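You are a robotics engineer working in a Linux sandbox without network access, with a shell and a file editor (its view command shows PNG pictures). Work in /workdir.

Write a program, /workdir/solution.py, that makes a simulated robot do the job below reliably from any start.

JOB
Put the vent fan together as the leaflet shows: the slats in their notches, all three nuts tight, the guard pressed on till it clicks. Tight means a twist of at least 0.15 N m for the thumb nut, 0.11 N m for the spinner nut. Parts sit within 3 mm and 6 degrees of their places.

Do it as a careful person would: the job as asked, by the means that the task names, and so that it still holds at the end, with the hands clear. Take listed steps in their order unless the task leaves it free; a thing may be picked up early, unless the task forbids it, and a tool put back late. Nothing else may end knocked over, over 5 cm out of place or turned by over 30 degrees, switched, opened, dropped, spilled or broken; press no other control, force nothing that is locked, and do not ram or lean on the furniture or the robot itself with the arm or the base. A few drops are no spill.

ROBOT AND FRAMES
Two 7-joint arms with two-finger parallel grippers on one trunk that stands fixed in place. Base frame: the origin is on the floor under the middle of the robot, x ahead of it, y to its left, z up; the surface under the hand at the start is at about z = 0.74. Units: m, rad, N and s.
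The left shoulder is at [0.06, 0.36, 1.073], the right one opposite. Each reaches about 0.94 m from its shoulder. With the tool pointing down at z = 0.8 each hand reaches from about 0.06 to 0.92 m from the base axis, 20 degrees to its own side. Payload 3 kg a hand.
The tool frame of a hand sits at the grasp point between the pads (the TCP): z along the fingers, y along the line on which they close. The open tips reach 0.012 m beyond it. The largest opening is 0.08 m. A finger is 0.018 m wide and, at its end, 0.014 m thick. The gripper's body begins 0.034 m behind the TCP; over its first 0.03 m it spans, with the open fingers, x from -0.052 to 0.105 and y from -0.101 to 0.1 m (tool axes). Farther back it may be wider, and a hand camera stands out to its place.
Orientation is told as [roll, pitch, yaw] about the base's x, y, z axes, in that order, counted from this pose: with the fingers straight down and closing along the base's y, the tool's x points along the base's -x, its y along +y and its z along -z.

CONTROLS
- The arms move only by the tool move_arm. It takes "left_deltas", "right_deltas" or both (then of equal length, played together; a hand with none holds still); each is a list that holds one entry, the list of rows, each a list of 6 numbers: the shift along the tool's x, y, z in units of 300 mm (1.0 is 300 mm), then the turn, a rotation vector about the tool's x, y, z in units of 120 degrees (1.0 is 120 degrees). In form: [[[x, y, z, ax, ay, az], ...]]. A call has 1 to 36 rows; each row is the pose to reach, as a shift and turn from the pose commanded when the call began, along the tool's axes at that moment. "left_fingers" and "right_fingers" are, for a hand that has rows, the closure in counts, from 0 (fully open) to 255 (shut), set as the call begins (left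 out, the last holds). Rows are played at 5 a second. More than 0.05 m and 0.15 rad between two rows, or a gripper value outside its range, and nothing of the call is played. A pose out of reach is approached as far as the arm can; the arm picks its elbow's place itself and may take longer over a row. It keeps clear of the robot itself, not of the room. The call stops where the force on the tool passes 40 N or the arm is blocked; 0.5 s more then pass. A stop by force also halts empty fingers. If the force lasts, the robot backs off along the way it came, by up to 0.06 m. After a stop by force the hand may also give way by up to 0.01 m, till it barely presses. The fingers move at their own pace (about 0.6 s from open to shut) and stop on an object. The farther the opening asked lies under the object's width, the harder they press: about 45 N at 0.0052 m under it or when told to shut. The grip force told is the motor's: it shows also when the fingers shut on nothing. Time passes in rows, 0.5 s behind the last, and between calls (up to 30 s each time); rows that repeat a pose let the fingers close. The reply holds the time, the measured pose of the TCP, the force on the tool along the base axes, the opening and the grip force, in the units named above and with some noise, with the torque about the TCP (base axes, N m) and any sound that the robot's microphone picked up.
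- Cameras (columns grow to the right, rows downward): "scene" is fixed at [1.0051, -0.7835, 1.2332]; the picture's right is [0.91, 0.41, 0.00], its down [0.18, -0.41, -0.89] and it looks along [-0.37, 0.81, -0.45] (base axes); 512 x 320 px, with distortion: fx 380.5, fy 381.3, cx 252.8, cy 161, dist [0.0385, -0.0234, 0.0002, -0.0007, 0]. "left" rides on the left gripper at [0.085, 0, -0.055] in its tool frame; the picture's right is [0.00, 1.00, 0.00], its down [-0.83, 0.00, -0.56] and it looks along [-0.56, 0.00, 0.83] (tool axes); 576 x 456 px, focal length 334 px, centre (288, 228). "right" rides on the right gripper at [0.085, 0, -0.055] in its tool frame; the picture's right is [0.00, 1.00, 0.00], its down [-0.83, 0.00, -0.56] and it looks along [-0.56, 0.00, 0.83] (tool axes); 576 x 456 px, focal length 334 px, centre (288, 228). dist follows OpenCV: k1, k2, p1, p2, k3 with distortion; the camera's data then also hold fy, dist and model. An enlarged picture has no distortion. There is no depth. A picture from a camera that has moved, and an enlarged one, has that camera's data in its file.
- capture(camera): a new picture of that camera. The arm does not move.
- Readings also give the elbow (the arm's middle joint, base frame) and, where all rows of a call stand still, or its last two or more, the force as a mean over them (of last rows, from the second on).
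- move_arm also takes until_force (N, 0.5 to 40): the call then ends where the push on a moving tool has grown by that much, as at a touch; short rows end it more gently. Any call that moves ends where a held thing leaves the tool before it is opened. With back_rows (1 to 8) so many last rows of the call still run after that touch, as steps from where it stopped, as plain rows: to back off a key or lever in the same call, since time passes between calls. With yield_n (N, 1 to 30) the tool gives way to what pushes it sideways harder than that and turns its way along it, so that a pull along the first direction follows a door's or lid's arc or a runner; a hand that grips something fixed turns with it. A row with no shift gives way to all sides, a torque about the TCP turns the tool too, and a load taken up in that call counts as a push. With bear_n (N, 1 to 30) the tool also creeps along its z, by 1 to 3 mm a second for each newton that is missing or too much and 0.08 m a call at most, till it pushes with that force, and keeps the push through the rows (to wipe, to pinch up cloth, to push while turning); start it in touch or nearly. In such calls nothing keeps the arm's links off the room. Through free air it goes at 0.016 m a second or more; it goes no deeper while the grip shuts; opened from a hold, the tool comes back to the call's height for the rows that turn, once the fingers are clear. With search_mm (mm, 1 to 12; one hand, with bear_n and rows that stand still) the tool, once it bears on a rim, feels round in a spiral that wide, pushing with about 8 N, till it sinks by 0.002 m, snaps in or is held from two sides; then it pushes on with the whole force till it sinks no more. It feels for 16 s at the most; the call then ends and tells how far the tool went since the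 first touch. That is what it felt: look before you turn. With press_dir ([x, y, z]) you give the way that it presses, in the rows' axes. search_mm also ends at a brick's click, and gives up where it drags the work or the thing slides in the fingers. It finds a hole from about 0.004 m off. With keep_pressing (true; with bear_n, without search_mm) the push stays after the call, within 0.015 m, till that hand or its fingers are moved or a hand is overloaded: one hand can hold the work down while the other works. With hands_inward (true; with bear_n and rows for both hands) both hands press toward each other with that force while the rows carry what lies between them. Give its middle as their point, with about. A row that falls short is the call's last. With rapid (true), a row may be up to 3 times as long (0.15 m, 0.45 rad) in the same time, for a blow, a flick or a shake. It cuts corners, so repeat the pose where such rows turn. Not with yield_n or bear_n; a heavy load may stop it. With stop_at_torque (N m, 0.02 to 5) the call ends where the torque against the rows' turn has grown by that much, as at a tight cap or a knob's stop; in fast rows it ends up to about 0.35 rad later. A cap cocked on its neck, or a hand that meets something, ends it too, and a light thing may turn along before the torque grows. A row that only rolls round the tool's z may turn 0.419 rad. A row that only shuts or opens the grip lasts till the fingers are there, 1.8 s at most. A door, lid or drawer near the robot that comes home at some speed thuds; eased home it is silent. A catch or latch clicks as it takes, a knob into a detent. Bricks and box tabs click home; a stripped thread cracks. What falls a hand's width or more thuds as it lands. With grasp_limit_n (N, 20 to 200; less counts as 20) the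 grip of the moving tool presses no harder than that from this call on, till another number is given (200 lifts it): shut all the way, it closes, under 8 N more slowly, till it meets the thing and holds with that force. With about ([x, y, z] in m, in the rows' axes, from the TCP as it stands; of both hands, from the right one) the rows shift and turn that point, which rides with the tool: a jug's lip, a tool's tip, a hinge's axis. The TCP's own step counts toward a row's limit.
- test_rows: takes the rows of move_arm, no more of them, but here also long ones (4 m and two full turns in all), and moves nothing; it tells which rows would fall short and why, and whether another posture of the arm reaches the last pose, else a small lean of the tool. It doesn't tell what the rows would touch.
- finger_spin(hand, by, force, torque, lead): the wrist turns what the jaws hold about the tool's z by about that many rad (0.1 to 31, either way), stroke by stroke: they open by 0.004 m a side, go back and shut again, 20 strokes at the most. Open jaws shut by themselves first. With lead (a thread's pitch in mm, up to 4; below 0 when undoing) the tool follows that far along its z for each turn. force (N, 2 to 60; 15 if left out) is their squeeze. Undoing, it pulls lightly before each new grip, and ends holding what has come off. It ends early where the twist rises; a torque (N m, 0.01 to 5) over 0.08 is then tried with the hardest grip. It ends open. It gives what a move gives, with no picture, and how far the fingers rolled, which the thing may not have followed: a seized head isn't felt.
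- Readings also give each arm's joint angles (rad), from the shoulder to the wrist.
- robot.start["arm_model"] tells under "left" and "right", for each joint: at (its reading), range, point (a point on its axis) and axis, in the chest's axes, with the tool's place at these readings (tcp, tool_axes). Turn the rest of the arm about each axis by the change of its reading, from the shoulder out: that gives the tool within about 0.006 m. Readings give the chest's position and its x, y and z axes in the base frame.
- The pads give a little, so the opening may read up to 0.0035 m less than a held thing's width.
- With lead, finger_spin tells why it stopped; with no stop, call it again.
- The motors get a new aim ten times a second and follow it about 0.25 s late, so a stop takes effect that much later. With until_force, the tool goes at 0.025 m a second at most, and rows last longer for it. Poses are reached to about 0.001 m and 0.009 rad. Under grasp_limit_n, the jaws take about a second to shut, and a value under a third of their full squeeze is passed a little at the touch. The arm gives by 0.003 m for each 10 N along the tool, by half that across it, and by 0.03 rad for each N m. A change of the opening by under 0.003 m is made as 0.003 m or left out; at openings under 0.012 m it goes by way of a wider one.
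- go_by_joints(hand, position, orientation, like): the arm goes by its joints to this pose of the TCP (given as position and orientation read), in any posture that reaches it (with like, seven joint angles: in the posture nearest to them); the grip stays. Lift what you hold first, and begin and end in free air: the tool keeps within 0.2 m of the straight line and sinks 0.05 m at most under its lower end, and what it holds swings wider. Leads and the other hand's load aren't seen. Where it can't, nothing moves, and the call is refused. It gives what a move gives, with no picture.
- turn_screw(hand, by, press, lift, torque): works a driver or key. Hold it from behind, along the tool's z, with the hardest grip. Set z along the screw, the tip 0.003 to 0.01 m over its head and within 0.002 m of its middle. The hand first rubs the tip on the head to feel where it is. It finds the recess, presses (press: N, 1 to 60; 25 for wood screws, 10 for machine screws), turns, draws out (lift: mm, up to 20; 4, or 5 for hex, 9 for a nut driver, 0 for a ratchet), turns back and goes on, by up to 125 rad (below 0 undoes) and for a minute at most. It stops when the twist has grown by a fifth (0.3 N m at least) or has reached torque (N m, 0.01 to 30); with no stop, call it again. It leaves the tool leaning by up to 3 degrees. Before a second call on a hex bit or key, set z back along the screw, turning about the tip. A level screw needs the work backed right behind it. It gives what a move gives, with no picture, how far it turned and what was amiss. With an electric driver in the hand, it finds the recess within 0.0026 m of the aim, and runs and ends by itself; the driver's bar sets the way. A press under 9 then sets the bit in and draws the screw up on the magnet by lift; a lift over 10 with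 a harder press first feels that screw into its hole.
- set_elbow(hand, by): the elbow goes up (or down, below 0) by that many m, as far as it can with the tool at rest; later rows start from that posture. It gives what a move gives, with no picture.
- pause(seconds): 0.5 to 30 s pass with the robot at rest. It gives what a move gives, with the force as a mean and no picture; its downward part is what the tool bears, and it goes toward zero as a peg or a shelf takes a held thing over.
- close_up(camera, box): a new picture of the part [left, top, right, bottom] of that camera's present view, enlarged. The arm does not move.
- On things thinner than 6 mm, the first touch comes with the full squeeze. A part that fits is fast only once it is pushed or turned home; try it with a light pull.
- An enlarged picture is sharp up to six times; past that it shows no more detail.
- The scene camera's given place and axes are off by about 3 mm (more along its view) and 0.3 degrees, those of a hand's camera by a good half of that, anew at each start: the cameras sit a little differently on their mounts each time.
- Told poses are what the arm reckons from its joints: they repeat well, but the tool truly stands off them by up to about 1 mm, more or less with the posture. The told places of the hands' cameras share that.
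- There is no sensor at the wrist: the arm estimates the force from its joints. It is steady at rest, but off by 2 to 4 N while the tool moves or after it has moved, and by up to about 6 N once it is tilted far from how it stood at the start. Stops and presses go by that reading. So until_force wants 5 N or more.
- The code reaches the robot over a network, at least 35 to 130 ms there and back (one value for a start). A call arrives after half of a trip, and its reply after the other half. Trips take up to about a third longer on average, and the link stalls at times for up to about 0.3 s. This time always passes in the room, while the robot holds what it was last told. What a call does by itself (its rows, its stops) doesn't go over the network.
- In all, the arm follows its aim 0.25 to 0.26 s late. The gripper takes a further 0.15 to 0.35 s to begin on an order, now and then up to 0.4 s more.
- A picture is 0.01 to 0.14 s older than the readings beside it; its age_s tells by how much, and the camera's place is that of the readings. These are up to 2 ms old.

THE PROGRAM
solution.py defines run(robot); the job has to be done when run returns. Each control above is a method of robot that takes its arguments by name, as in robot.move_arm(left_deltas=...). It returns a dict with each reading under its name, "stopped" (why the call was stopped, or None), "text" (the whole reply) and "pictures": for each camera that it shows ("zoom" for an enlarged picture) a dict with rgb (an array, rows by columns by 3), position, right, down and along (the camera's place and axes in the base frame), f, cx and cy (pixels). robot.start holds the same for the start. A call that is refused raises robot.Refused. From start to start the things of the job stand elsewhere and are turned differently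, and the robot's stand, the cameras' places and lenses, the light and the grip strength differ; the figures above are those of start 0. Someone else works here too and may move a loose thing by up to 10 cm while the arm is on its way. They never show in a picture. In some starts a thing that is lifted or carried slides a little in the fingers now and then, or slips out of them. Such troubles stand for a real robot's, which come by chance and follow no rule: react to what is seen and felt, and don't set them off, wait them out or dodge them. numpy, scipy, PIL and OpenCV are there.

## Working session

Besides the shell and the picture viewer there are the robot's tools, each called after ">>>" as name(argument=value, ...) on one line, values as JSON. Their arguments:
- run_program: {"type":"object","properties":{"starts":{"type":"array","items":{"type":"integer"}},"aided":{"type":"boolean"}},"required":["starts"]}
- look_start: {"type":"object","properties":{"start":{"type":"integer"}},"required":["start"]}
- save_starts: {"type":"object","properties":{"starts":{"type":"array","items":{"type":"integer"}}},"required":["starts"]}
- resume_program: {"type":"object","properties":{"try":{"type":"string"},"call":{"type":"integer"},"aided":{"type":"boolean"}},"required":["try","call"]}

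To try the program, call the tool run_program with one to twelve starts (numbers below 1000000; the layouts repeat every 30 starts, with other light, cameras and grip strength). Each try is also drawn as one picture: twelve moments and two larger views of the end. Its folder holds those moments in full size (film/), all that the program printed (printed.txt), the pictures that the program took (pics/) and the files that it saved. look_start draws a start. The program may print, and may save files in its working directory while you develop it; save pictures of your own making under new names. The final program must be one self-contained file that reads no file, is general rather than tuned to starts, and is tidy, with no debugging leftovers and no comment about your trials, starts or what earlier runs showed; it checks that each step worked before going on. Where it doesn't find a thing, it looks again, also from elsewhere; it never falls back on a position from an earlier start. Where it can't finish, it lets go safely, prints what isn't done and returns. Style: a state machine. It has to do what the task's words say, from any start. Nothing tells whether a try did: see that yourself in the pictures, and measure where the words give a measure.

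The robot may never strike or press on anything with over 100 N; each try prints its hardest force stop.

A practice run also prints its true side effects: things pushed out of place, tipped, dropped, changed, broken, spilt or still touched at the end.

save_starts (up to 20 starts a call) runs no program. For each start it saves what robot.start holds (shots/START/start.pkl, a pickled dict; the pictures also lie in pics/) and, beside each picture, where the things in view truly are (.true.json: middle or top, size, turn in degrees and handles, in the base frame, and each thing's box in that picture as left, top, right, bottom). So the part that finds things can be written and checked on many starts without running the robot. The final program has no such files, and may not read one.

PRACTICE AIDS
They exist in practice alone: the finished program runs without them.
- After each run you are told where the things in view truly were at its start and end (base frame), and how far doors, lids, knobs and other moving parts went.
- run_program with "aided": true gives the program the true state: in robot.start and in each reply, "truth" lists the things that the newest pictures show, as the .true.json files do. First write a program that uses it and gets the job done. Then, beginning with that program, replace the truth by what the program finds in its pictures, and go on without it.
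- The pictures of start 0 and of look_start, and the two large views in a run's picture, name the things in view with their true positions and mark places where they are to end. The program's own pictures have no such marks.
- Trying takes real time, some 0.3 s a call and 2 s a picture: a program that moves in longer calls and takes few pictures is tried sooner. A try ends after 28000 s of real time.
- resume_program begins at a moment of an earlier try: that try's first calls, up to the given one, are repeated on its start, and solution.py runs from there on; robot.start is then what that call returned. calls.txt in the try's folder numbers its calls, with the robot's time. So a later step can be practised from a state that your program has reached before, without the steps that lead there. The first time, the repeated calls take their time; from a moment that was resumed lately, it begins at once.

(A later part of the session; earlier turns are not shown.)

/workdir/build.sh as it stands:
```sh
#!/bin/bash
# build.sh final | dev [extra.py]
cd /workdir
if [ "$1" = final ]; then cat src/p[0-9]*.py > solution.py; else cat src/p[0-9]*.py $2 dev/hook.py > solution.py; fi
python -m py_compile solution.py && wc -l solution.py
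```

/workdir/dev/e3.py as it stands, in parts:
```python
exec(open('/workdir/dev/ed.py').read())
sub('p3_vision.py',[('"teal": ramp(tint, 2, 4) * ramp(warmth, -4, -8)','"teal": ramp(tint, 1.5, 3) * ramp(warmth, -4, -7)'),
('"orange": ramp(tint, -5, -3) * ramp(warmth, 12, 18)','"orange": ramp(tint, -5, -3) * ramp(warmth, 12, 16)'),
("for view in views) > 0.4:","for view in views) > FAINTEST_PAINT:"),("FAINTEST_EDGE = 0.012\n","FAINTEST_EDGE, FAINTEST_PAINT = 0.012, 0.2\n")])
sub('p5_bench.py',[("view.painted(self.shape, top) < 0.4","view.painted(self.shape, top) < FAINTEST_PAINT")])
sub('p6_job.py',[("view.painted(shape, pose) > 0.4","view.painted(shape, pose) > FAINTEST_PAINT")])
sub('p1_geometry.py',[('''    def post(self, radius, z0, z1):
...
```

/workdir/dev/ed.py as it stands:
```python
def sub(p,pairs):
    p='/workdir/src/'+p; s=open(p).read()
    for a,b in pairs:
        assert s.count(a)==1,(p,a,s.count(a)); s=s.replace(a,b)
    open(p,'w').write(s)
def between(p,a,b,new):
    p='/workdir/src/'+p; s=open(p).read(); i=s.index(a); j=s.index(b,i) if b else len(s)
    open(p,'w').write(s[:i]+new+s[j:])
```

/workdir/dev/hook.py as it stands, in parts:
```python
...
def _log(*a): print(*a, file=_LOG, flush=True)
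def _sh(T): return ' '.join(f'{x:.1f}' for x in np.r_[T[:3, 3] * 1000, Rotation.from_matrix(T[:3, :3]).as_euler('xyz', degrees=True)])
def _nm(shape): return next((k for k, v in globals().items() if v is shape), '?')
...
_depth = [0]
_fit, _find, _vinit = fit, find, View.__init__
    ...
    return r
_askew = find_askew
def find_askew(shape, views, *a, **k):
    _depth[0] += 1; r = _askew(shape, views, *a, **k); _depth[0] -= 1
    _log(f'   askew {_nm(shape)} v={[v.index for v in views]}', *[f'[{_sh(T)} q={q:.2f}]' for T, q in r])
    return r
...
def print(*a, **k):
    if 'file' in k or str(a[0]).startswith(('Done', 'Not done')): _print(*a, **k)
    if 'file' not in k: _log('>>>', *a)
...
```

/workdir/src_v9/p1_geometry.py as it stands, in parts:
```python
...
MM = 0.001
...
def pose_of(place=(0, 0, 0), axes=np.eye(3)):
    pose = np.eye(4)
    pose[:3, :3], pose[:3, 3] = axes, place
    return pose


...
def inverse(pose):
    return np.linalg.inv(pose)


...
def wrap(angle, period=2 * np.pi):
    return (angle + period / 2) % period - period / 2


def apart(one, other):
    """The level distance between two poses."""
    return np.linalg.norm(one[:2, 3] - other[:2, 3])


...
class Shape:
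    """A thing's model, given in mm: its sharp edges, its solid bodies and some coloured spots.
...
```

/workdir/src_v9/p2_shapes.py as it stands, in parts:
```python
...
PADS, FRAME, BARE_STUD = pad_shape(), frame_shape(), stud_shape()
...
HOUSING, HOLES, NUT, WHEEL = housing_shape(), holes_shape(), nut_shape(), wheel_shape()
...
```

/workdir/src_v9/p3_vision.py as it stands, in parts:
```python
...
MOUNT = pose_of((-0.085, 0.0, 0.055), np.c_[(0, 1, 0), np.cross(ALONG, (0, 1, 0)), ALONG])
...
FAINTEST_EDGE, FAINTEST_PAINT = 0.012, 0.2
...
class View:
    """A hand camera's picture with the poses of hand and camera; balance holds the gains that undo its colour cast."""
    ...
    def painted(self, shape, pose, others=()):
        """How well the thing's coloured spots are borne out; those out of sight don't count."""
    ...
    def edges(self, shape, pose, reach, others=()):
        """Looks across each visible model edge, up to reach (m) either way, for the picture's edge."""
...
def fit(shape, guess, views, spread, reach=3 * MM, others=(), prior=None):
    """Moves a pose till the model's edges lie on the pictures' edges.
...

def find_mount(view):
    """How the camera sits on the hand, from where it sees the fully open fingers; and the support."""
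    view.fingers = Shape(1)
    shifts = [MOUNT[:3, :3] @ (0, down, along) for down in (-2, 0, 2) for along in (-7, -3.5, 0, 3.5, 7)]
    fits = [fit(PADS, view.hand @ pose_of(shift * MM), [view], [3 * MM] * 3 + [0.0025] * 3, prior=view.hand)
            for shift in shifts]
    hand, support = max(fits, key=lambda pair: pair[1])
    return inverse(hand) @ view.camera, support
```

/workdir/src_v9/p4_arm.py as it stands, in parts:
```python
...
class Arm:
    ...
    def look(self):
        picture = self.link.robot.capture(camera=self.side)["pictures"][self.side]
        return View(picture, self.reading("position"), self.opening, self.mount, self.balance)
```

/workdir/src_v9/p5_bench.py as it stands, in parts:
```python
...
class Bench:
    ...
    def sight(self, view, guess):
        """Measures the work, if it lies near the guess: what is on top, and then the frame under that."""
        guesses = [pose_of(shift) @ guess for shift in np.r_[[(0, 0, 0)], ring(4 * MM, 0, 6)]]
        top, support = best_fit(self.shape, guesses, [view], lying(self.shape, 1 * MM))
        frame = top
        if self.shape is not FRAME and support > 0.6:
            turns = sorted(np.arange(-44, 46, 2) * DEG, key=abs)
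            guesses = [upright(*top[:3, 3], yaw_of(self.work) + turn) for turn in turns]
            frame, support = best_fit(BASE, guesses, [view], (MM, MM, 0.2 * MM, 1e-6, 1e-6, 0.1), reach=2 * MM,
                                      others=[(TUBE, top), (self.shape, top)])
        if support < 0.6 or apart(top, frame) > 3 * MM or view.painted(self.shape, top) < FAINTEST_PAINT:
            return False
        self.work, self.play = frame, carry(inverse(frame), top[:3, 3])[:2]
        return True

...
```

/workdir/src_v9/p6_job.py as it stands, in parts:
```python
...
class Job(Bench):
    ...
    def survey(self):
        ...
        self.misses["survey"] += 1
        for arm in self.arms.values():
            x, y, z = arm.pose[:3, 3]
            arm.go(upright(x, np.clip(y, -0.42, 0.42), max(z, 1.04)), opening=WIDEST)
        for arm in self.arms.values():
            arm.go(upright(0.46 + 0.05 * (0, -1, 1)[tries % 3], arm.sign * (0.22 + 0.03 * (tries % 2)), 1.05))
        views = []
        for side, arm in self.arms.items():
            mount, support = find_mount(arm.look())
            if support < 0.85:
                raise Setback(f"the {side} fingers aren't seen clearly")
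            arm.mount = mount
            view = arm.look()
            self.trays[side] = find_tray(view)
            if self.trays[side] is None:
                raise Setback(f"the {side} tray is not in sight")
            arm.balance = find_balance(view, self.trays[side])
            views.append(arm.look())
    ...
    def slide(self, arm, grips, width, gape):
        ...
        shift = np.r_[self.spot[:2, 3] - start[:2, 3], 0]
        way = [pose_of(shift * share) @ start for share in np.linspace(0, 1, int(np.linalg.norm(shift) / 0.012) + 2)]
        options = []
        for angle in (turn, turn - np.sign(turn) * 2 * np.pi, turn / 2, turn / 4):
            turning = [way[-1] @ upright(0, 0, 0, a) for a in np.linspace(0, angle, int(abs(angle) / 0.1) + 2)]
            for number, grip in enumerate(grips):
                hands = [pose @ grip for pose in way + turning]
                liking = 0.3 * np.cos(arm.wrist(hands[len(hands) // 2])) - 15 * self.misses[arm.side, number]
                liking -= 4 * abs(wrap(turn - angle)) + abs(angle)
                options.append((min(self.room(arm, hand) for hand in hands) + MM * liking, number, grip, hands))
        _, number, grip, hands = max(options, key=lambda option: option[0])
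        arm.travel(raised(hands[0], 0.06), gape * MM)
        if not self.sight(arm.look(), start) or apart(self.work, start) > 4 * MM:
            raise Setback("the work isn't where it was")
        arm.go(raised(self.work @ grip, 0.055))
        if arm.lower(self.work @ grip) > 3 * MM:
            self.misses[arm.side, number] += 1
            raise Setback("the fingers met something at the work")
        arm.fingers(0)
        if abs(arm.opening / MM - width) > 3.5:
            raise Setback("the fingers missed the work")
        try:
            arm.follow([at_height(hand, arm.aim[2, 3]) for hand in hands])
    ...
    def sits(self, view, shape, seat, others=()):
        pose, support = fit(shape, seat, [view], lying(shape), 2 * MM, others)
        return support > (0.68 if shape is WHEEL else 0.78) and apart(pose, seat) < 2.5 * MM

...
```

```bash
cd /workdir && cat > /tmp/e.py <<'EOF'
exec(open('/workdir/dev/ed.py').read())
between('p3_vision.py','def find_mount(view):',None,'''def find_mount(view):
    """How the camera sits on the hand, from where it sees the fully open fingers; and how clearly it sees them."""
    view.fingers, steps = Shape(1), np.linspace(-1, 1, 5) * MM
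    shifts = [MOUNT[:3, :3] @ (5 * right, 5 * down, 7 * along) for right in steps for down in steps for along in steps]
    hands = [fit(PADS, view.hand @ pose_of(shift), [view], [3 * MM] * 3 + [0.0025] * 3, prior=view.hand)[0]
             for shift in shifts]
    clarity = [view.edges(PADS, hand, 0.4 * MM)["weight"].mean() for hand in hands]
    return inverse(hands[np.argmax(clarity)]) @ view.camera, max(clarity)
''')
sub('p6_job.py',[('''            mount, support = find_mount(arm.look())
            if support < 0.85:''','''            mount, clarity = find_mount(arm.look())
            if clarity < 0.65:'''),
('''                liking -= 4 * abs(wrap(turn - angle)) + abs(angle)
''','''                liking -= 12 * (abs(angle) < abs(turn)) + 4 * abs(wrap(turn - angle)) + abs(angle)
'''),
('''        if not self.sight(arm.look(), start) or apart(self.work, start) > 4 * MM:
            raise''','''        if not self.sight(arm.look(), start) or apart(self.work, start) > 4 * MM:
            self.misses[arm.side, number] += 0.3
            raise'''),
('0.68 if shape is WHEEL','0.7 if shape is WHEEL')])
sub('p5_bench.py',[('''        """Measures the work, if it lies near the guess: what is on top, and then the frame under that."""
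''','''        """Measures the work, if it lies near the guess: what is on top, and then the frame under that.

        Anywhere but at its known place it must also show its colours.
        """
'''),
('''        if support < 0.6 or apart(top, frame) > 3 * MM or view.painted(self.shape, top) < FAINTEST_PAINT:
''','''        known = guess is self.work or view.painted(self.shape, top) > FAINTEST_PAINT
        if support < 0.6 or apart(top, frame) > 3 * MM or not known:
''')])
EOF
python /tmp/e.py; cat > dev/holes.py <<'EOF'
import re,glob
r=[]
for f in glob.glob('/workdir/runs/04[2-8]*/log.txt'):
    q=[float(x) for x in re.findall(r'fit HOLES .* q=(\S+)',open(f).read())]
    for a,b in zip(q[::2],q[1::2]): r.append((round(abs(a-b),2),max(a,b),min(a,b),f.split('/')[3]))
for x in sorted(r)[:12]: print(x)
EOF
python dev/holes.py
```

```text
(0.33, 0.33, 0.0, '045_start132')
(0.46, 0.46, 0.0, '047_start80')
(0.48, 0.48, 0.0, '048_start157')
(0.48, 0.5, 0.02, '047_start100')
(0.56, 0.56, 0.0, '042_start95')
(0.6, 0.6, 0.0, '047_start72')
(0.62, 0.62, 0.0, '043_start123')
(0.62, 0.62, 0.0, '046_start151')
(0.65, 0.65, 0.0, '047_start79')
(0.67, 0.67, 0.0, '043_start123')
(0.69, 0.69, 0.0, '043_start123')
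(0.69, 0.69, 0.0, '046_start155')
```

```bash
cd /workdir && python - <<'EOF'
s=open('dev/hook.py').read()
s=s.replace("_askew = find_askew\n","""_painted = View.painted
def _pt(self, shape, pose, others=()):
    m = _painted(self, shape, pose, others)
    if _nm(shape) != 'STRAY_SLAT' and _depth[0] < 10: _log(f'   paint {_nm(shape)} v={self.index} {_sh(pose)} m={m:.2f} q={_fit(shape, pose, [self], (1e-6,) * 6, 0.4 * MM)[1]:.2f}')
    return m
View.painted = _pt
_askew = find_askew
""").replace("_depth[0] += 1; r = _askew(shape, views, *a, **k); _depth[0] -= 1","_depth[0] += 10; r = _askew(shape, views, *a, **k); _depth[0] -= 10")
s=s.replace("_askew = find_askew\n","""_mount = find_mount
def find_mount(view):
    _depth[0] += 1; r = _mount(view); _depth[0] -= 1
    _log('   mount', np.round((r[0][:3, 3] - MOUNT[:3, 3]) * 1e3, 1), round(r[1], 2))
    return r
_askew = find_askew
""",1)
open('dev/hook.py','w').write(s)
EOF
./build.sh dev
```

```text
1681 solution.py
```

>>> run_program(starts=[22,23,53,83,113,55,56,52,143,173,229,259])

```text
start 22: the program ran to its end; ended at 1065 s after 739 calls; force stops 0; side effects: none; picture: runs/051_start22/film.png
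truly, at the start (base frame, m): louvre frame middle [0.592, -0.068, 0.755], turned 99.0 degrees; louvre slat middle [0.671, 0.112, 0.749], turned 180.0 degrees; louvre slat middle [0.672, 0.167, 0.749], turned 180.0 degrees; louvre slat middle [0.672, 0.222, 0.749], turned 180.0 degrees; louvre slat middle [0.673, 0.277, 0.749], turned 180.0 degrees; motor housing middle [0.531, -0.37, 0.78], turned 91.0 degrees; fan wheel middle [0.525, 0.264, 0.755], turned 90.0 degrees; thumb nut middle [0.665, -0.443, 0.752], turned 91.0 degrees; thumb nut middle [0.664, -0.373, 0.752], turned 91.0 degrees; spinner nut middle [0.663, -0.298, 0.753], turned 91.0 degrees; finger guard middle [0.524, 0.136, 0.765], turned 90.0 degrees; fan leaflet middle [0.317, -0.011, 0.873], turned 93.0 degrees; slat tray middle [0.604, 0.195, 0.747], turned 90.0 degrees; fan housing tray middle [0.579, -0.369, 0.747], turned 91.0 degrees
truly, at the end (base frame, m): louvre frame middle [0.557, -0.093, 0.755], turned -149.0 degrees; louvre slat middle [0.535, -0.058, 0.751], turned -149.0 degrees; louvre slat middle [0.549, -0.082, 0.751], turned -149.0 degrees; louvre slat middle [0.564, -0.106, 0.751], turned -149.0 degrees; louvre slat middle [0.578, -0.13, 0.751], turned -149.0 degrees; motor housing middle [0.557, -0.092, 0.792], turned -149.0 degrees; fan wheel middle [0.557, -0.092, 0.807], turned 72.0 degrees; thumb nut middle [0.535, -0.184, 0.768], turned 27.0 degrees; thumb nut middle [0.579, -0.002, 0.768], turned -99.0 degrees; spinner nut middle [0.557, -0.092, 0.827], turned 158.0 degrees; finger guard middle [0.557, -0.092, 0.835], turned 90.0 degrees; fan housing tray middle [0.579, -0.369, 0.747], turned 91.0 degrees; slat tray middle [0.604, 0.195, 0.747], turned 90.0 degrees
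Done.

start 23: the program ran to its end; ended at 347 s after 181 calls; force stops 0; side effects: none; picture: runs/051_start23/film.png
truly, at the start (base frame, m): louvre frame middle [0.76, -0.08, 0.755], turned 90.0 degrees; louvre slat middle [0.813, 0.088, 0.749], turned 176.0 degrees; louvre slat middle [0.817, 0.143, 0.749], turned 176.0 degrees; louvre slat middle [0.821, 0.198, 0.749], turned 176.0 degrees; louvre slat middle [0.825, 0.252, 0.749], turned 176.0 degrees; motor housing middle [0.683, -0.351, 0.78], turned 87.0 degrees; fan wheel middle [0.676, 0.249, 0.755], turned 86.0 degrees; thumb nut middle [0.812, -0.432, 0.752], turned 87.0 degrees; thumb nut middle [0.815, -0.362, 0.752], turned 87.0 degrees; spinner nut middle [0.819, -0.287, 0.753], turned 87.0 degrees; finger guard middle [0.667, 0.121, 0.765], turned 86.0 degrees; fan leaflet middle [0.47, -0.08, 0.873], turned 90.0 degrees; fan housing tray middle [0.731, -0.353, 0.747], turned 87.0 degrees; slat tray middle [0.751, 0.175, 0.747], turned 86.0 degrees
truly, at the end (base frame, m): louvre frame middle [0.705, -0.09, 0.755], turned 45.0 degrees; louvre slat middle [0.814, 0.103, 0.749], turned 176.0 degrees; louvre slat middle [0.815, 0.124, 0.75], turned -5.0 degrees; louvre slat middle [0.789, 0.173, 0.749], turned 174.0 degrees; louvre slat middle [0.825, 0.252, 0.749], turned 176.0 degrees; motor housing middle [0.683, -0.351, 0.78], turned 87.0 degrees; fan wheel middle [0.676, 0.249, 0.755], turned 86.0 degrees; thumb nut middle [0.812, -0.432, 0.752], turned 87.0 degrees; thumb nut middle [0.815, -0.362, 0.752], turned 87.0 degrees; spinner nut middle [0.819, -0.287, 0.753], turned 87.0 degrees; finger guard middle [0.667, 0.121, 0.765], turned 86.0 degrees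; slat tray middle [0.751, 0.175, 0.747], turned 86.0 degrees; fan housing tray middle [0.731, -0.353, 0.747], turned 87.0 degrees; fan leaflet middle [0.47, -0.08, 0.873], turned 90.0 degrees
Not done: slats, housing, thumb_nut, wheel, spinner, guard, finish

start 53: the program ran to its end; ended at 333 s after 190 calls; force stops 0; side effects: none; picture: runs/051_start53/film.png
truly, at the start (base frame, m): louvre frame middle [0.76, -0.08, 0.755], turned 90.0 degrees; louvre slat middle [0.813, 0.088, 0.749], turned 176.0 degrees; louvre slat middle [0.817, 0.143, 0.749], turned 176.0 degrees; louvre slat middle [0.821, 0.198, 0.749], turned 176.0 degrees; louvre slat middle [0.825, 0.252, 0.749], turned 176.0 degrees; motor housing middle [0.683, -0.351, 0.78], turned 87.0 degrees; fan wheel middle [0.676, 0.249, 0.755], turned 86.0 degrees; thumb nut middle [0.812, -0.432, 0.752], turned 87.0 degrees; thumb nut middle [0.815, -0.362, 0.752], turned 87.0 degrees; spinner nut middle [0.819, -0.287, 0.753], turned 87.0 degrees; finger guard middle [0.667, 0.121, 0.765], turned 86.0 degrees; fan leaflet middle [0.47, -0.08, 0.873], turned 90.0 degrees; fan housing tray middle [0.731, -0.353, 0.747], turned 87.0 degrees; slat tray middle [0.751, 0.175, 0.747], turned 86.0 degrees
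truly, at the end (base frame, m): louvre frame middle [0.705, -0.092, 0.755], turned 45.0 degrees; louvre slat middle [0.811, 0.09, 0.749], turned 174.0 degrees; louvre slat middle [0.817, 0.142, 0.749], turned 176.0 degrees; louvre slat middle [0.821, 0.198, 0.749], turned 176.0 degrees; louvre slat middle [0.825, 0.253, 0.749], turned 176.0 degrees; motor housing middle [0.683, -0.351, 0.78], turned 87.0 degrees; fan wheel middle [0.676, 0.249, 0.755], turned 86.0 degrees; thumb nut middle [0.812, -0.432, 0.752], turned 87.0 degrees; thumb nut middle [0.815, -0.362, 0.752], turned 87.0 degrees; spinner nut middle [0.819, -0.287, 0.753], turned 87.0 degrees; finger guard middle [0.667, 0.121, 0.765], turned 86.0 degrees; slat tray middle [0.751, 0.175, 0.747], turned 86.0 degrees; fan housing tray middle [0.731, -0.353, 0.747], turned 87.0 degrees; fan leaflet middle [0.47, -0.08, 0.873], turned 90.0 degrees
Not done: slats, housing, thumb_nut, wheel, spinner, guard, finish

start 83: the program ran to its end; ended at 194 s after 106 calls; force stops 0; side effects: none; picture: runs/051_start83/film.png
truly, at the start (base frame, m): louvre frame middle [0.76, -0.08, 0.755], turned 90.0 degrees; louvre slat middle [0.813, 0.088, 0.749], turned 176.0 degrees; louvre slat middle [0.817, 0.143, 0.749], turned 176.0 degrees; louvre slat middle [0.821, 0.198, 0.749], turned 176.0 degrees; louvre slat middle [0.825, 0.252, 0.749], turned 176.0 degrees; motor housing middle [0.683, -0.351, 0.78], turned 87.0 degrees; fan wheel middle [0.676, 0.249, 0.755], turned 86.0 degrees; thumb nut middle [0.812, -0.432, 0.752], turned 87.0 degrees; thumb nut middle [0.815, -0.362, 0.752], turned 87.0 degrees; spinner nut middle [0.819, -0.287, 0.753], turned 87.0 degrees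; finger guard middle [0.667, 0.121, 0.765], turned 86.0 degrees; fan leaflet middle [0.47, -0.08, 0.873], turned 90.0 degrees; fan housing tray middle [0.731, -0.353, 0.747], turned 87.0 degrees; slat tray middle [0.751, 0.175, 0.747], turned 86.0 degrees
truly, at the end (base frame, m): louvre frame middle [0.705, -0.089, 0.755], turned 45.0 degrees; louvre slat middle [0.814, 0.104, 0.749], turned 176.0 degrees; louvre slat middle [0.818, 0.144, 0.749], turned 176.0 degrees; louvre slat middle [0.821, 0.198, 0.749], turned 176.0 degrees; louvre slat middle [0.825, 0.252, 0.749], turned 176.0 degrees; motor housing middle [0.683, -0.351, 0.78], turned 87.0 degrees; fan wheel middle [0.676, 0.249, 0.755], turned 86.0 degrees; thumb nut middle [0.812, -0.432, 0.752], turned 87.0 degrees; thumb nut middle [0.815, -0.362, 0.752], turned 87.0 degrees; spinner nut middle [0.819, -0.287, 0.753], turned 87.0 degrees; finger guard middle [0.667, 0.121, 0.765], turned 86.0 degrees; slat tray middle [0.751, 0.175, 0.747], turned 86.0 degrees; fan housing tray middle [0.731, -0.353, 0.747], turned 87.0 degrees; fan leaflet middle [0.47, -0.08, 0.873], turned 90.0 degrees
Not done: slats, housing, thumb_nut, wheel, spinner, guard, finish

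start 113: the program ran to its end; ended at 354 s after 194 calls; force stops 0; side effects: none; picture: runs/051_start113/film.png
truly, at the start (base frame, m): louvre frame middle [0.76, -0.08, 0.755], turned 90.0 degrees; louvre slat middle [0.813, 0.088, 0.749], turned 176.0 degrees; louvre slat middle [0.817, 0.143, 0.749], turned 176.0 degrees; louvre slat middle [0.821, 0.198, 0.749], turned 176.0 degrees; louvre slat middle [0.825, 0.252, 0.749], turned 176.0 degrees; motor housing middle [0.683, -0.351, 0.78], turned 87.0 degrees; fan wheel middle [0.676, 0.249, 0.755], turned 86.0 degrees; thumb nut middle [0.812, -0.432, 0.752], turned 87.0 degrees; thumb nut middle [0.815, -0.362, 0.752], turned 87.0 degrees; spinner nut middle [0.819, -0.287, 0.753], turned 87.0 degrees; finger guard middle [0.667, 0.121, 0.765], turned 86.0 degrees; fan leaflet middle [0.47, -0.08, 0.873], turned 90.0 degrees; fan housing tray middle [0.731, -0.353, 0.747], turned 87.0 degrees; slat tray middle [0.751, 0.175, 0.747], turned 86.0 degrees
truly, at the end (base frame, m): louvre frame middle [0.704, -0.091, 0.755], turned 45.0 degrees; louvre slat middle [0.813, 0.08, 0.749], turned -3.0 degrees; louvre slat middle [0.819, 0.143, 0.749], turned 176.0 degrees; louvre slat middle [0.821, 0.198, 0.749], turned 176.0 degrees; louvre slat middle [0.825, 0.252, 0.749], turned 176.0 degrees; motor housing middle [0.683, -0.351, 0.78], turned 87.0 degrees; fan wheel middle [0.676, 0.249, 0.755], turned 86.0 degrees; thumb nut middle [0.812, -0.432, 0.752], turned 87.0 degrees; thumb nut middle [0.815, -0.362, 0.752], turned 87.0 degrees; spinner nut middle [0.819, -0.287, 0.753], turned 87.0 degrees; finger guard middle [0.667, 0.121, 0.765], turned 86.0 degrees; slat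 tray middle [0.751, 0.175, 0.747], turned 86.0 degrees; fan housing tray middle [0.731, -0.353, 0.747], turned 87.0 degrees; fan leaflet middle [0.47, -0.08, 0.873], turned 90.0 degrees
Not done: slats, housing, thumb_nut, wheel, spinner, guard, finish

start 55: the program ran to its end; ended at 1084 s after 713 calls; force stops 0; side effects: none; picture: runs/051_start55/film.png
truly, at the start (base frame, m): louvre frame middle [0.678, -0.101, 0.755], turned 91.0 degrees; louvre slat middle [0.784, 0.07, 0.749], turned -175.0 degrees; louvre slat middle [0.779, 0.124, 0.749], turned -175.0 degrees; louvre slat middle [0.775, 0.179, 0.749], turned -175.0 degrees; louvre slat middle [0.77, 0.234, 0.749], turned -175.0 degrees; motor housing middle [0.642, -0.395, 0.78], turned 90.0 degrees; fan wheel middle [0.623, 0.206, 0.755], turned 95.0 degrees; thumb nut middle [0.775, -0.47, 0.752], turned 90.0 degrees; thumb nut middle [0.775, -0.4, 0.752], turned 90.0 degrees; spinner nut middle [0.775, -0.325, 0.753], turned 90.0 degrees; finger guard middle [0.635, 0.079, 0.765], turned 95.0 degrees; slat tray middle [0.709, 0.146, 0.747], turned 95.0 degrees
truly, at the end (base frame, m): louvre frame middle [0.65, -0.136, 0.755], turned -150.0 degrees; louvre slat middle [0.63, -0.1, 0.751], turned -150.0 degrees; louvre slat middle [0.644, -0.124, 0.751], turned -150.0 degrees; louvre slat middle [0.672, -0.173, 0.751], turned -150.0 degrees; motor housing middle [0.651, -0.136, 0.792], turned -150.0 degrees; fan wheel middle [0.652, -0.136, 0.807], turned 81.0 degrees; thumb nut middle [0.626, -0.226, 0.768], turned 85.0 degrees; thumb nut middle [0.675, -0.046, 0.768], turned -93.0 degrees; spinner nut middle [0.651, -0.136, 0.827], turned 155.0 degrees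; finger guard middle [0.651, -0.136, 0.835], turned 95.0 degrees; fan housing tray middle [0.69, -0.395, 0.747], turned 90.0 degrees; fan leaflet middle [0.412, -0.128, 0.873], turned 91.0 degrees; slat tray middle [0.709, 0.146, 0.747], turned 95.0 degrees
Done.

start 56: the program ran to its end; ended at 1031 s after 706 calls; force stops 0; side effects: none; picture: runs/051_start56/film.png
truly, at the start (base frame, m): louvre frame middle [0.694, -0.069, 0.755], turned 93.0 degrees; louvre slat middle [0.76, 0.101, 0.749], turned 175.0 degrees; louvre slat middle [0.765, 0.156, 0.749], turned 175.0 degrees; louvre slat middle [0.769, 0.211, 0.749], turned 175.0 degrees; louvre slat middle [0.773, 0.265, 0.749], turned 175.0 degrees; motor housing middle [0.626, -0.361, 0.78], turned 90.0 degrees; fan wheel middle [0.625, 0.263, 0.755], turned 85.0 degrees; thumb nut middle [0.759, -0.436, 0.752], turned 90.0 degrees; thumb nut middle [0.759, -0.366, 0.752], turned 90.0 degrees; spinner nut middle [0.759, -0.291, 0.753], turned 90.0 degrees; finger guard middle [0.614, 0.136, 0.765], turned 85.0 degrees; slat tray middle [0.699, 0.189, 0.747], turned 85.0 degrees; fan housing tray middle [0.674, -0.361, 0.747], turned 90.0 degrees; fan leaflet middle [0.42, -0.08, 0.873], turned 90.0 degrees
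truly, at the end (base frame, m): louvre frame middle [0.657, -0.091, 0.755], turned -140.0 degrees; louvre slat middle [0.63, -0.06, 0.751], turned -140.0 degrees; louvre slat middle [0.666, -0.103, 0.751], turned -140.0 degrees; louvre slat middle [0.648, -0.081, 0.751], turned -140.0 degrees; louvre slat middle [0.684, -0.124, 0.751], turned -140.0 degrees; motor housing middle [0.657, -0.09, 0.792], turned -140.0 degrees; fan wheel middle [0.657, -0.091, 0.807], turned 82.0 degrees; thumb nut middle [0.649, -0.184, 0.768], turned 86.0 degrees; thumb nut middle [0.665, 0.002, 0.768], turned -95.0 degrees; spinner nut middle [0.657, -0.09, 0.827], turned 168.0 degrees; finger guard middle [0.657, -0.09, 0.835], turned 85.0 degrees; fan housing tray middle [0.674, -0.361, 0.747], turned 90.0 degrees; slat tray middle [0.699, 0.189, 0.747], turned 85.0 degrees; fan leaflet middle [0.42, -0.08, 0.873], turned 90.0 degrees
Done.

start 52: the program ran to its end; ended at 1095 s after 741 calls; force stops 0; side effects: none; picture: runs/051_start52/film.png
truly, at the start (base frame, m): louvre frame middle [0.592, -0.068, 0.755], turned 99.0 degrees; louvre slat middle [0.671, 0.112, 0.749], turned 180.0 degrees; louvre slat middle [0.672, 0.167, 0.749], turned 180.0 degrees; louvre slat middle [0.672, 0.222, 0.749], turned 180.0 degrees; louvre slat middle [0.673, 0.277, 0.749], turned 180.0 degrees; motor housing middle [0.531, -0.37, 0.78], turned 91.0 degrees; fan wheel middle [0.525, 0.264, 0.755], turned 90.0 degrees; thumb nut middle [0.665, -0.443, 0.752], turned 91.0 degrees; thumb nut middle [0.664, -0.373, 0.752], turned 91.0 degrees; spinner nut middle [0.663, -0.298, 0.753], turned 91.0 degrees; finger guard middle [0.524, 0.136, 0.765], turned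 90.0 degrees; fan housing tray middle [0.579, -0.369, 0.747], turned 91.0 degrees; slat tray middle [0.604, 0.195, 0.747], turned 90.0 degrees; fan leaflet middle [0.317, -0.011, 0.873], turned 93.0 degrees
truly, at the end (base frame, m): louvre frame middle [0.559, -0.095, 0.755], turned -155.0 degrees; louvre slat middle [0.541, -0.058, 0.751], turned -155.0 degrees; louvre slat middle [0.553, -0.084, 0.751], turned -155.0 degrees; louvre slat middle [0.565, -0.109, 0.751], turned -155.0 degrees; louvre slat middle [0.577, -0.134, 0.751], turned -155.0 degrees; motor housing middle [0.56, -0.094, 0.792], turned -155.0 degrees; fan wheel middle [0.56, -0.095, 0.807], turned 72.0 degrees; thumb nut middle [0.527, -0.183, 0.768], turned 73.0 degrees; thumb nut middle [0.592, -0.008, 0.768], turned -103.0 degrees; spinner nut middle [0.56, -0.094, 0.827], turned 166.0 degrees; finger guard middle [0.56, -0.094, 0.835], turned 90.0 degrees; fan housing tray middle [0.579, -0.369, 0.747], turned 91.0 degrees; slat tray middle [0.604, 0.195, 0.747], turned 90.0 degrees
Done.

start 143: the program ran to its end; ended at 345 s after 172 calls; force stops 0; side effects: none; picture: runs/051_start143/film.png
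truly, at the start (base frame, m): louvre frame middle [0.76, -0.08, 0.755], turned 90.0 degrees; louvre slat middle [0.813, 0.088, 0.749], turned 176.0 degrees; louvre slat middle [0.817, 0.143, 0.749], turned 176.0 degrees; louvre slat middle [0.821, 0.198, 0.749], turned 176.0 degrees; louvre slat middle [0.825, 0.252, 0.749], turned 176.0 degrees; motor housing middle [0.683, -0.351, 0.78], turned 87.0 degrees; fan wheel middle [0.676, 0.249, 0.755], turned 86.0 degrees; thumb nut middle [0.812, -0.432, 0.752], turned 87.0 degrees; thumb nut middle [0.815, -0.362, 0.752], turned 87.0 degrees; spinner nut middle [0.819, -0.287, 0.753], turned 87.0 degrees; finger guard middle [0.667, 0.121, 0.765], turned 86.0 degrees; fan leaflet middle [0.47, -0.08, 0.873], turned 90.0 degrees; slat tray middle [0.751, 0.175, 0.747], turned 86.0 degrees; fan housing tray middle [0.731, -0.353, 0.747], turned 87.0 degrees
truly, at the end (base frame, m): louvre frame middle [0.704, -0.089, 0.755], turned 45.0 degrees; louvre slat middle [0.813, 0.088, 0.749], turned 176.0 degrees; louvre slat middle [0.825, 0.235, 0.749], turned 167.0 degrees; louvre slat middle [0.72, 0.183, 0.755], turned 167.0 degrees; louvre slat middle [0.834, 0.268, 0.749], turned 162.0 degrees; motor housing middle [0.683, -0.351, 0.78], turned 87.0 degrees; fan wheel middle [0.676, 0.249, 0.755], turned 86.0 degrees; thumb nut middle [0.812, -0.432, 0.752], turned 87.0 degrees; thumb nut middle [0.815, -0.362, 0.752], turned 87.0 degrees; spinner nut middle [0.819, -0.287, 0.753], turned 87.0 degrees; finger guard middle [0.667, 0.121, 0.765], turned 86.0 degrees; slat tray middle [0.751, 0.175, 0.747], turned 86.0 degrees; fan housing tray middle [0.731, -0.353, 0.747], turned 87.0 degrees; fan leaflet middle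 [0.47, -0.08, 0.873], turned 90.0 degrees
Not done: slats, housing, thumb_nut, wheel, spinner, guard, finish

start 173: the program ran to its end; ended at 350 s after 184 calls; force stops 0; side effects: none; picture: runs/051_start173/film.png
truly, at the start (base frame, m): louvre frame middle [0.76, -0.08, 0.755], turned 90.0 degrees; louvre slat middle [0.813, 0.088, 0.749], turned 176.0 degrees; louvre slat middle [0.817, 0.143, 0.749], turned 176.0 degrees; louvre slat middle [0.821, 0.198, 0.749], turned 176.0 degrees; louvre slat middle [0.825, 0.252, 0.749], turned 176.0 degrees; motor housing middle [0.683, -0.351, 0.78], turned 87.0 degrees; fan wheel middle [0.676, 0.249, 0.755], turned 86.0 degrees; thumb nut middle [0.812, -0.432, 0.752], turned 87.0 degrees; thumb nut middle [0.815, -0.362, 0.752], turned 87.0 degrees; spinner nut middle [0.819, -0.287, 0.753], turned 87.0 degrees; finger guard middle [0.667, 0.121, 0.765], turned 86.0 degrees; fan leaflet middle [0.47, -0.08, 0.873], turned 90.0 degrees; fan housing tray middle [0.731, -0.353, 0.747], turned 87.0 degrees; slat tray middle [0.751, 0.175, 0.747], turned 86.0 degrees
truly, at the end (base frame, m): louvre frame middle [0.703, -0.091, 0.755], turned 45.0 degrees; louvre slat middle [0.812, 0.102, 0.749], turned 176.0 degrees; louvre slat middle [0.823, 0.142, 0.749], turned 175.0 degrees; louvre slat middle [0.821, 0.198, 0.749], turned 176.0 degrees; louvre slat middle [0.825, 0.253, 0.749], turned 176.0 degrees; motor housing middle [0.683, -0.351, 0.78], turned 87.0 degrees; fan wheel middle [0.676, 0.249, 0.755], turned 86.0 degrees; thumb nut middle [0.812, -0.432, 0.752], turned 87.0 degrees; thumb nut middle [0.815, -0.362, 0.752], turned 87.0 degrees; spinner nut middle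 [0.819, -0.287, 0.753], turned 87.0 degrees; finger guard middle [0.667, 0.121, 0.765], turned 86.0 degrees; slat tray middle [0.751, 0.175, 0.747], turned 86.0 degrees; fan housing tray middle [0.731, -0.353, 0.747], turned 87.0 degrees; fan leaflet middle [0.47, -0.08, 0.873], turned 90.0 degrees
Not done: slats, housing, thumb_nut, wheel, spinner, guard, finish

start 229: the program ran to its end; ended at 1022 s after 727 calls; force stops 0; side effects: none; picture: runs/051_start229/film.png
truly, at the start (base frame, m): louvre frame middle [0.735, 0.1, 0.755], turned 85.0 degrees; louvre slat middle [0.815, 0.254, 0.749], turned 179.0 degrees; louvre slat middle [0.816, 0.309, 0.749], turned 179.0 degrees; louvre slat middle [0.816, 0.364, 0.749], turned 179.0 degrees; louvre slat middle [0.817, 0.419, 0.749], turned 179.0 degrees; motor housing middle [0.686, -0.202, 0.78], turned 92.0 degrees; fan wheel middle [0.669, 0.407, 0.755], turned 89.0 degrees; thumb nut middle [0.821, -0.272, 0.752], turned 92.0 degrees; thumb nut middle [0.819, -0.202, 0.752], turned 92.0 degrees; spinner nut middle [0.816, -0.127, 0.753], turned 92.0 degrees; finger guard middle [0.667, 0.279, 0.765], turned 89.0 degrees; fan leaflet middle [0.461, 0.085, 0.873], turned 91.0 degrees; fan housing tray middle [0.734, -0.2, 0.747], turned 92.0 degrees
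truly, at the end (base frame, m): louvre frame middle [0.704, 0.062, 0.755], turned -152.0 degrees; louvre slat middle [0.684, 0.099, 0.751], turned -152.0 degrees; louvre slat middle [0.697, 0.074, 0.751], turned -152.0 degrees; louvre slat middle [0.71, 0.049, 0.751], turned -152.0 degrees; louvre slat middle [0.724, 0.024, 0.751], turned -152.0 degrees; motor housing middle [0.704, 0.063, 0.792], turned -152.0 degrees; fan wheel middle [0.704, 0.063, 0.807], turned 75.0 degrees; thumb nut middle [0.677, -0.027, 0.768], turned 14.0 degrees; thumb nut middle [0.73, 0.151, 0.768], turned -97.0 degrees; spinner nut middle [0.704, 0.063, 0.827], turned 158.0 degrees; finger guard middle [0.704, 0.063, 0.835], turned 89.0 degrees; slat tray middle [0.748, 0.338, 0.747], turned 89.0 degrees; fan housing tray middle [0.734, -0.2, 0.747], turned 92.0 degrees; fan leaflet middle [0.461, 0.085, 0.873], turned 91.0 degrees
Done.

start 259: the program ran to its end; ended at 1069 s after 726 calls; force stops 0; side effects: none; picture: runs/051_start259/film.png
truly, at the start (base frame, m): louvre frame middle [0.735, 0.1, 0.755], turned 85.0 degrees; louvre slat middle [0.815, 0.254, 0.749], turned 179.0 degrees; louvre slat middle [0.816, 0.309, 0.749], turned 179.0 degrees; louvre slat middle [0.816, 0.364, 0.749], turned 179.0 degrees; louvre slat middle [0.817, 0.419, 0.749], turned 179.0 degrees; motor housing middle [0.686, -0.202, 0.78], turned 92.0 degrees; fan wheel middle [0.669, 0.407, 0.755], turned 89.0 degrees; thumb nut middle [0.821, -0.272, 0.752], turned 92.0 degrees; thumb nut middle [0.819, -0.202, 0.752], turned 92.0 degrees; spinner nut middle [0.816, -0.127, 0.753], turned 92.0 degrees; finger guard middle [0.667, 0.279, 0.765], turned 89.0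 degrees; fan leaflet middle [0.461, 0.085, 0.873], turned 91.0 degrees; fan housing tray middle [0.734, -0.2, 0.747], turned 92.0 degrees
truly, at the end (base frame, m): louvre frame middle [0.697, 0.063, 0.755], turned -152.0 degrees; louvre slat middle [0.678, 0.1, 0.751], turned -152.0 degrees; louvre slat middle [0.691, 0.075, 0.751], turned -152.0 degrees; louvre slat middle [0.704, 0.05, 0.751], turned -152.0 degrees; louvre slat middle [0.717, 0.025, 0.751], turned -152.0 degrees; motor housing middle [0.698, 0.063, 0.792], turned -152.0 degrees; fan wheel middle [0.698, 0.063, 0.807], turned 73.0 degrees; thumb nut middle [0.67, -0.026, 0.768], turned 76.0 degrees; thumb nut middle [0.725, 0.152, 0.768], turned -90.0 degrees; spinner nut middle [0.698, 0.063, 0.827], turned 156.0 degrees; finger guard middle [0.698, 0.063, 0.835], turned 89.0 degrees; slat tray middle [0.748, 0.338, 0.747], turned 89.0 degrees; fan housing tray middle [0.734, -0.2, 0.747], turned 92.0 degrees; fan leaflet middle [0.461, 0.085, 0.873], turned 91.0 degrees
Done.
```

```bash
cd /workdir; python dev/dig.py 051 | cut -c1-900; grep -c "leant" runs/051*/log.txt; grep -v "paint\|   fit FRAME" runs/051_start83/log.txt | sed -n '/== slats/,$p' | sed -n 18,75p | cut -c1-330
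```

```text
051_start22 slats: slat has moved | Done.
051_start23 slats: met slat | slats: left arm fell short x2 | slats: slat has moved | slats: left arm fell short x5 | Not done: slats, housing, thumb_nut, wheel, spinner, guard, fini
051_start52 housing: housing has slid in fingers x2 | Done.
051_start53 slats: met slat | slats: left arm fell short x8 | Not done: slats, housing, thumb_nut, wheel, spinner, guard, fini
051_start55 housing: housing has slid in fingers | Done.
051_start56 slats: slat has moved | Done.
051_start83 slats: left arm fell short x4 | slats: met slat | slats: left arm fell short x4 | Not done: slats, housing, thumb_nut, wheel, spinner, guard, fini
051_start113 slats: met slat | slats: left arm fell short x8 | Not done: slats, housing, thumb_nut, wheel, spinner, guard, fini
051_start143 survey: left tray is not in sight | survey: right tray is not in sight | slats: slat has moved x2 | R: slat has moved | slats: slat has moved | slats: left arm fell short | slats: slat has moved | slats: left arm fell short | recover: left arm was stopped: held thing left tool | slats: left arm fell short | Not done: slats, housing, thumb_nut, wheel, spinner, guard, fini
051_start173 slats: left arm fell short x4 | slats: met slat | slats: left arm fell short x4 | Not done: slats, housing, thumb_nut, wheel, spinner, guard, fini
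051_start229 Done.
051_start259 Done.
runs/051_start113/log.txt:0
runs/051_start143/log.txt:0
runs/051_start173/log.txt:0
runs/051_start22/log.txt:0
runs/051_start229/log.txt:0
runs/051_start23/log.txt:0
runs/051_start259/log.txt:0
runs/051_start52/log.txt:0
runs/051_start53/log.txt:0
runs/051_start55/log.txt:0
runs/051_start56/log.txt:0
runs/051_start83/log.txt:0
   fit SLAT v=[9] 688.0 -72.1 745.7 0.0 0.0 -133.3 q=0.33 moved=[-0.5  0.1  0. ]
   fit SLAT v=[9] 668.1 -52.0 745.7 0.0 0.0 -134.7 q=0.56 moved=[-0.4  0.6  0. ]
#23 move_a L t=36.2 n=9  p=[699.5, 178.4, 1029.5] o=[0.1, -0.2, -0.1] F=[-0.1, 1.2, 0.8] Tz=0.11 j=[0.098, 0.394, 0.209] w=62 op=33.6 g=0.1 
#24 PIC 10 {'camera': 'left'}
   find SLAT v=10 [820.8 188.4 744.0 0.0 0.0 -4.1 q=1.00] [825.0 243.4 744.0 0.0 0.0 -4.1 q=1.00] [816.9 133.3 744.0 0.0 0.0 -4.2 q=1.00] [813.0 78.3 744.0 0.0 0.0 -4.1 q=1.00] [833.3 76.9 744.0 0.0 0.0 -4.1 q=0.58] [837.8 131.8 744.0 0.0 -0.0 -4.3 q=0.52]
   find SLAT v=10 [827.1 244.3 740.0 0.0 -0.0 -4.1 q=1.00] [819.0 132.8 740.0 0.0 -0.0 -4.2 q=1.00] [823.0 188.6 740.0 0.0 -0.0 -4.1 q=0.99] [815.1 77.2 740.0 0.0 -0.0 -4.1 q=0.99] [836.4 75.7 740.0 0.0 -0.0 -4.1 q=0.58] [841.0 131.2 740.0 0.0 0.0 -4.2 q=0.52]
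#25 move_a L t=40.2 n=8 {'left_fingers': 207} p=[812.9, 78.4, 874.0] o=[0.0, 0.1, -4.1] F=[-0.9, 0.6, 1.0] Tz=0.07 j=[0.291, 1.203, 0.173] w=70 op=14.8 g=0.1 
#26 PIC 11 {'camera': 'left'}
   fit SLAT v=[11] 812.4 78.1 744.0 0.0 0.0 -4.2 q=1.00 moved=[-0.5 -0.2  0. ]
#27 move_a L t=46.8 n=28 {'until_force': 7} p=[810.1, 78.8, 775.0] o=[-0.1, 0.1, -4.0] F=[-0.8, 2.4, 1.3] Tz=0.1 j=[0.347, 1.419, 0.038] w=78 op=14.8 g=0.1 
#28 PIC 12 {'camera': 'left'}
   fit SLAT v=[12] 812.0 78.4 744.8 0.0 0.0 -4.2 q=0.82 moved=[-0.4  0.3  0.7]
   fit SLAT v=[11, 12] 812.2 78.2 744.8 0.0 0.0 -4.2 q=0.90 moved=[-0.3  0.1  0.8]
#29 move_a L t=48.1 n=2  p=[810.3, 78.8, 775.9] o=[0.0, 0.1, -4.0] F=[-0.1, 2.5, 0.2] Tz=0.18 j=[0.347, 1.454, 0.04] w=82 op=14.8 g=0.1 
#30 move_a L t=49.1 n=7 {'until_force': 7} p=[810.0, 78.7, 772.0] o=[-0.1, 0.0, -4.0] F=[0.0, 1.9, 1.4] Tz=0.09 j=[0.349, 1.477, 0.04] w=83 op=14.8 g=0.0 ['left hand out of reach, approached as far as the arm can: row 2 (row 2: the arm is stretched; short by 0.004 m and 0.0 rad)']
#31 move_a L t=54.2 n=21 {'left_fingers': 255} p=[809.9, 83.8, 820.1] o=[0.0, 0.0, -94.2] F=[-0.4, 0.6, 0.9] Tz=0.22 j=[0.272, 1.236, 0.19] w=89 op=0.0 g=24.1 
>>> slats: the left arm fell short
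== recover
#32 move_a L t=55.2 n=1 {'left_fingers': 223} p=[810.0, 83.8, 820.3] o=[0.1, 0.0, -94.2] F=[-0.5, 0.6, 1.0] Tz=0.22 j=[0.272, 1.236, 0.19] w=91 op=9.9 g=0.1 
#33 move_a L t=56.8 n=5  p=[810.4, 84.0, 890.0] o=[0.1, 0.0, -94.2] F=[-0.3, 1.4, 0.9] Tz=0.05 j=[0.267, 1.131, 0.197] w=92 op=9.9 g=0.1 
== slats
#34 move_a L t=60.2 n=14  p=[655.3, -89.1, 980.2] o=[0.0, -0.2, -0.1] F=[0.4, 1.4, 1.4] Tz=0.12 j=[0.649, 0.721, -0.003] w=96 op=9.9 g=0.0 
#35 PIC 13 {'camera': 'left'}
   fit SLAT v=[13] 729.4 -112.4 745.4 0.0 0.0 -134.4 q=0.60 moved=[ 0.9 -0.7  0. ]
   fit SLAT v=[13] 708.6 -91.7 745.4 0.0 0.0 -135.4 q=0.34 moved=[0.1 0.2 0. ]
   fit SLAT v=[13] 688.1 -72.2 745.4 0.0 0.0 -133.3 q=0.36 moved=[-0.5  0.1  0. ]
   fit SLAT v=[13] 668.1 -52.1 745.5 0.0 0.0 -134.1 q=0.51 moved=[-0.6  0.5  0. ]
#36 move_a L t=63.3 n=9  p=[699.0, 178.4, 1029.6] o=[0.0, -0.2, -0.2] F=[-0.1, 1.2, 0.7] Tz=0.03 j=[0.347, 0.387, -0.082] w=101 op=9.9 g=0.1 
#37 PIC 14 {'camera': 'left'}
   find SLAT v=14 [820.7 188.2 744.0 0.0 0.0 -4.1 q=1.00] [812.9 78.1 744.0 0.0 0.0 -4.2 q=1.00] [824.9 243.1 744.0 0.0 0.0 -4.1 q=1.00] [816.8 133.2 744.0 0.0 0.0 -4.1 q=1.00]
   find SLAT v=14 [822.9 188.4 740.0 0.0 -0.0 -4.1 q=1.00] [815.0 77.0 740.0 0.0 -0.0 -4.1 q=1.00] [818.9 132.7 740.0 0.0 -0.0 -4.1 q=1.00] [827.0 244.0 740.0 0.0 -0.0 -4.1 q=0.99] [841.1 131.2 740.0 0.0 0.0 -4.0 q=0.51]
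#38 move_a L t=67.0 n=8 {'left_fingers': 207} p=[816.8, 133.4, 874.9] o=[0.0, -0.1, -4.0] F=[-0.3, 1.8, 2.3] Tz=0.1 j=[0.335, 1.059, -0.084] w=107 op=15.1 g=0.0 
#39 PIC 15 {'camera': 'left'}
   fit SLAT v=[15] 816.7 133.0 744.0 0.0 -0.0 -4.1 q=1.00 moved=[-0.1 -0.1  0. ]
#40 move_a L t=73.5 n=28 {'until_force': 7} p=[815.9, 132.6, 774.4] o=[0.0, -0.1, -4.0] F=[0.5, 0.2, 1.9] Tz=0.23 j=[0.328, 1.244, -0.073] w=117 op=15.1 g=0.0 
#41 PIC 16 {'camera': 'left'}
   fit SLAT v=[16] 815.9 133.1 744.7 0.0 -0.0 -4.2 q=0.80 moved=[-0.8  0.1  0.7]
   fit SLAT v=[15, 16] 816.4 133.0 744.6 0.0 0.0 -4.2 q=0.83 moved=[-0.3  0.   0.6]
#42 move_a L t=74.7 n=2  p=[815.9, 132.8, 775.6] o=[0.0, -0.1, -4.0] F=[0.5, -0.3, 1.2] Tz=0.19 j=[0.328, 1.241, -0.073] w=121 op=15.1 g=0.0 
#43 move_a L t=76.7 n=7 {'until_force': 7} p=[815.6, 132.6, 759.9] o=[0.0, -0.1, -4.0] F=[0.0, 0.6, 2.3] Tz=-0.03 j=[0.326, 1.281, -0.073] w=124 op=15.1 g=0.0 
#44 move_a L t=77.9 n=1 {'left_fingers': 255} p=[815.6, 132.5, 760.0] o=[0.0, -0.1, -4.0] F=[0.1, 0.6, 2.5] Tz=-0.02 j=[0.326, 1.281, -0.073] w=127 op=7.0 g=31.4 
#45 PIC 17 {'camera': 'left'}
   fit SLAT v=[17] 815.9 132.7 744.6 0.0 -0.1 -4.1 q=0.77 moved=[-0.5  0.2  0. ]
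#46 move_a L t=81.9 n=21  p=[789.7, 29.9, 776.6] o=[-0.1, -0.1, -98.4] F=[-0.1, 0.7, 0.9] Tz=0.08 j=[0.403, 1.487, 0.094] w=139 op=7.0 g=31.0 ['left hand out of reach, approached as far as the arm can: row 15 (row 15: the arm is stretched; short by 0.009 m and 0.122 rad)']
>>> slats: the left arm fell short
== recover
#47 move_a L t=82.8 n=1 {'left_fingers': 255} p=[789.8, 30.2, 776.7] o=[-0.1, -0.1, -98.4] F=[0.0, 0.7, 1.1] Tz=0.1 j=[0.403, 1.487, 0.094] w=142 op=7.0 g=30.8 
#48 move_a L t=87.0 n=18  p=[816.2, 133.7, 780.2] o=[0.0, -0.1, -4.1] F=[-1.0, 0.8, 1.5] Tz=0.05 j=[0.379, 1.236, -0.178] w=150 op=7.0 g=30.7 
#49 move_a L t=89.7 n=9 {'until_force': 7} p=[816.9, 133.1, 760.0] o=[0.0, 0.0, -4.1] F=[-1.0, 0.7, 1.8] Tz=0.18 j=[0.372, 1.297, -0.173] w=157 op=7.0 g=30.6 ["stopped in row 9 (left hand): the force on the tool changed by as much as was asked; the commanded pose now lies on the row's line, as far along as the tool got"]
#50 move_a L t=90.5 n=1  p=[816.9, 133.1, 760.0] o=[0.0, 0.0, -4.1] F=[-1.1, 0.7, 1.8] Tz=0.18 j=[0.372, 1.297, -0.173] w=158 op=7.0 g=31.5 
#51 move_a L t=92.0 n=1 {'left_fingers': 207} p=[816.2, 133.5, 760.1] o=[0.0, 0.0, -4.1] F=[-0.7, 0.4, 1.5] Tz=0.06 j=[0.372, 1.288, -0.173] w=163 op=14.8 g=0.0 
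#52 move_a L t=94.2 n=8  p=[816.5, 132.8, 889.8] o=[0.0, -0.1, -4.1] F=[0.7, 0.5, 0.0] Tz=-0.01 j=[0.386, 1.047, -0.18] w=165 op=14.8 g=0.1 
== slats
#53 move_a L t=96.8 n=10  p=[655.6, -89.8, 979.9] o=[-0.1, 0.0, 0.3] F=[0.7, 1.1, 1.8] Tz=0.07 j=[0.749, 0.731, -0.152] w=169 op=14.8 g=0.0 
#54 PIC 18 {'camera': 'left'}
   fit SLAT v=[18] 729.3 -112.5 745.5 0.0 0.0 -134.7 q=0.60 moved=[ 1.1 -0.8  0. ]
   fit SLAT v=[18] 708.0 -91.7 745.5 0.0 0.0 -134.6 q=0.37 moved=[-0.3  0.3  0. ]
   fit SLAT v=[18] 687.5 -71.7 745.5 0.0 0.0 -133.9 q=0.36 moved=[-0.9  0.7  0. ]
```

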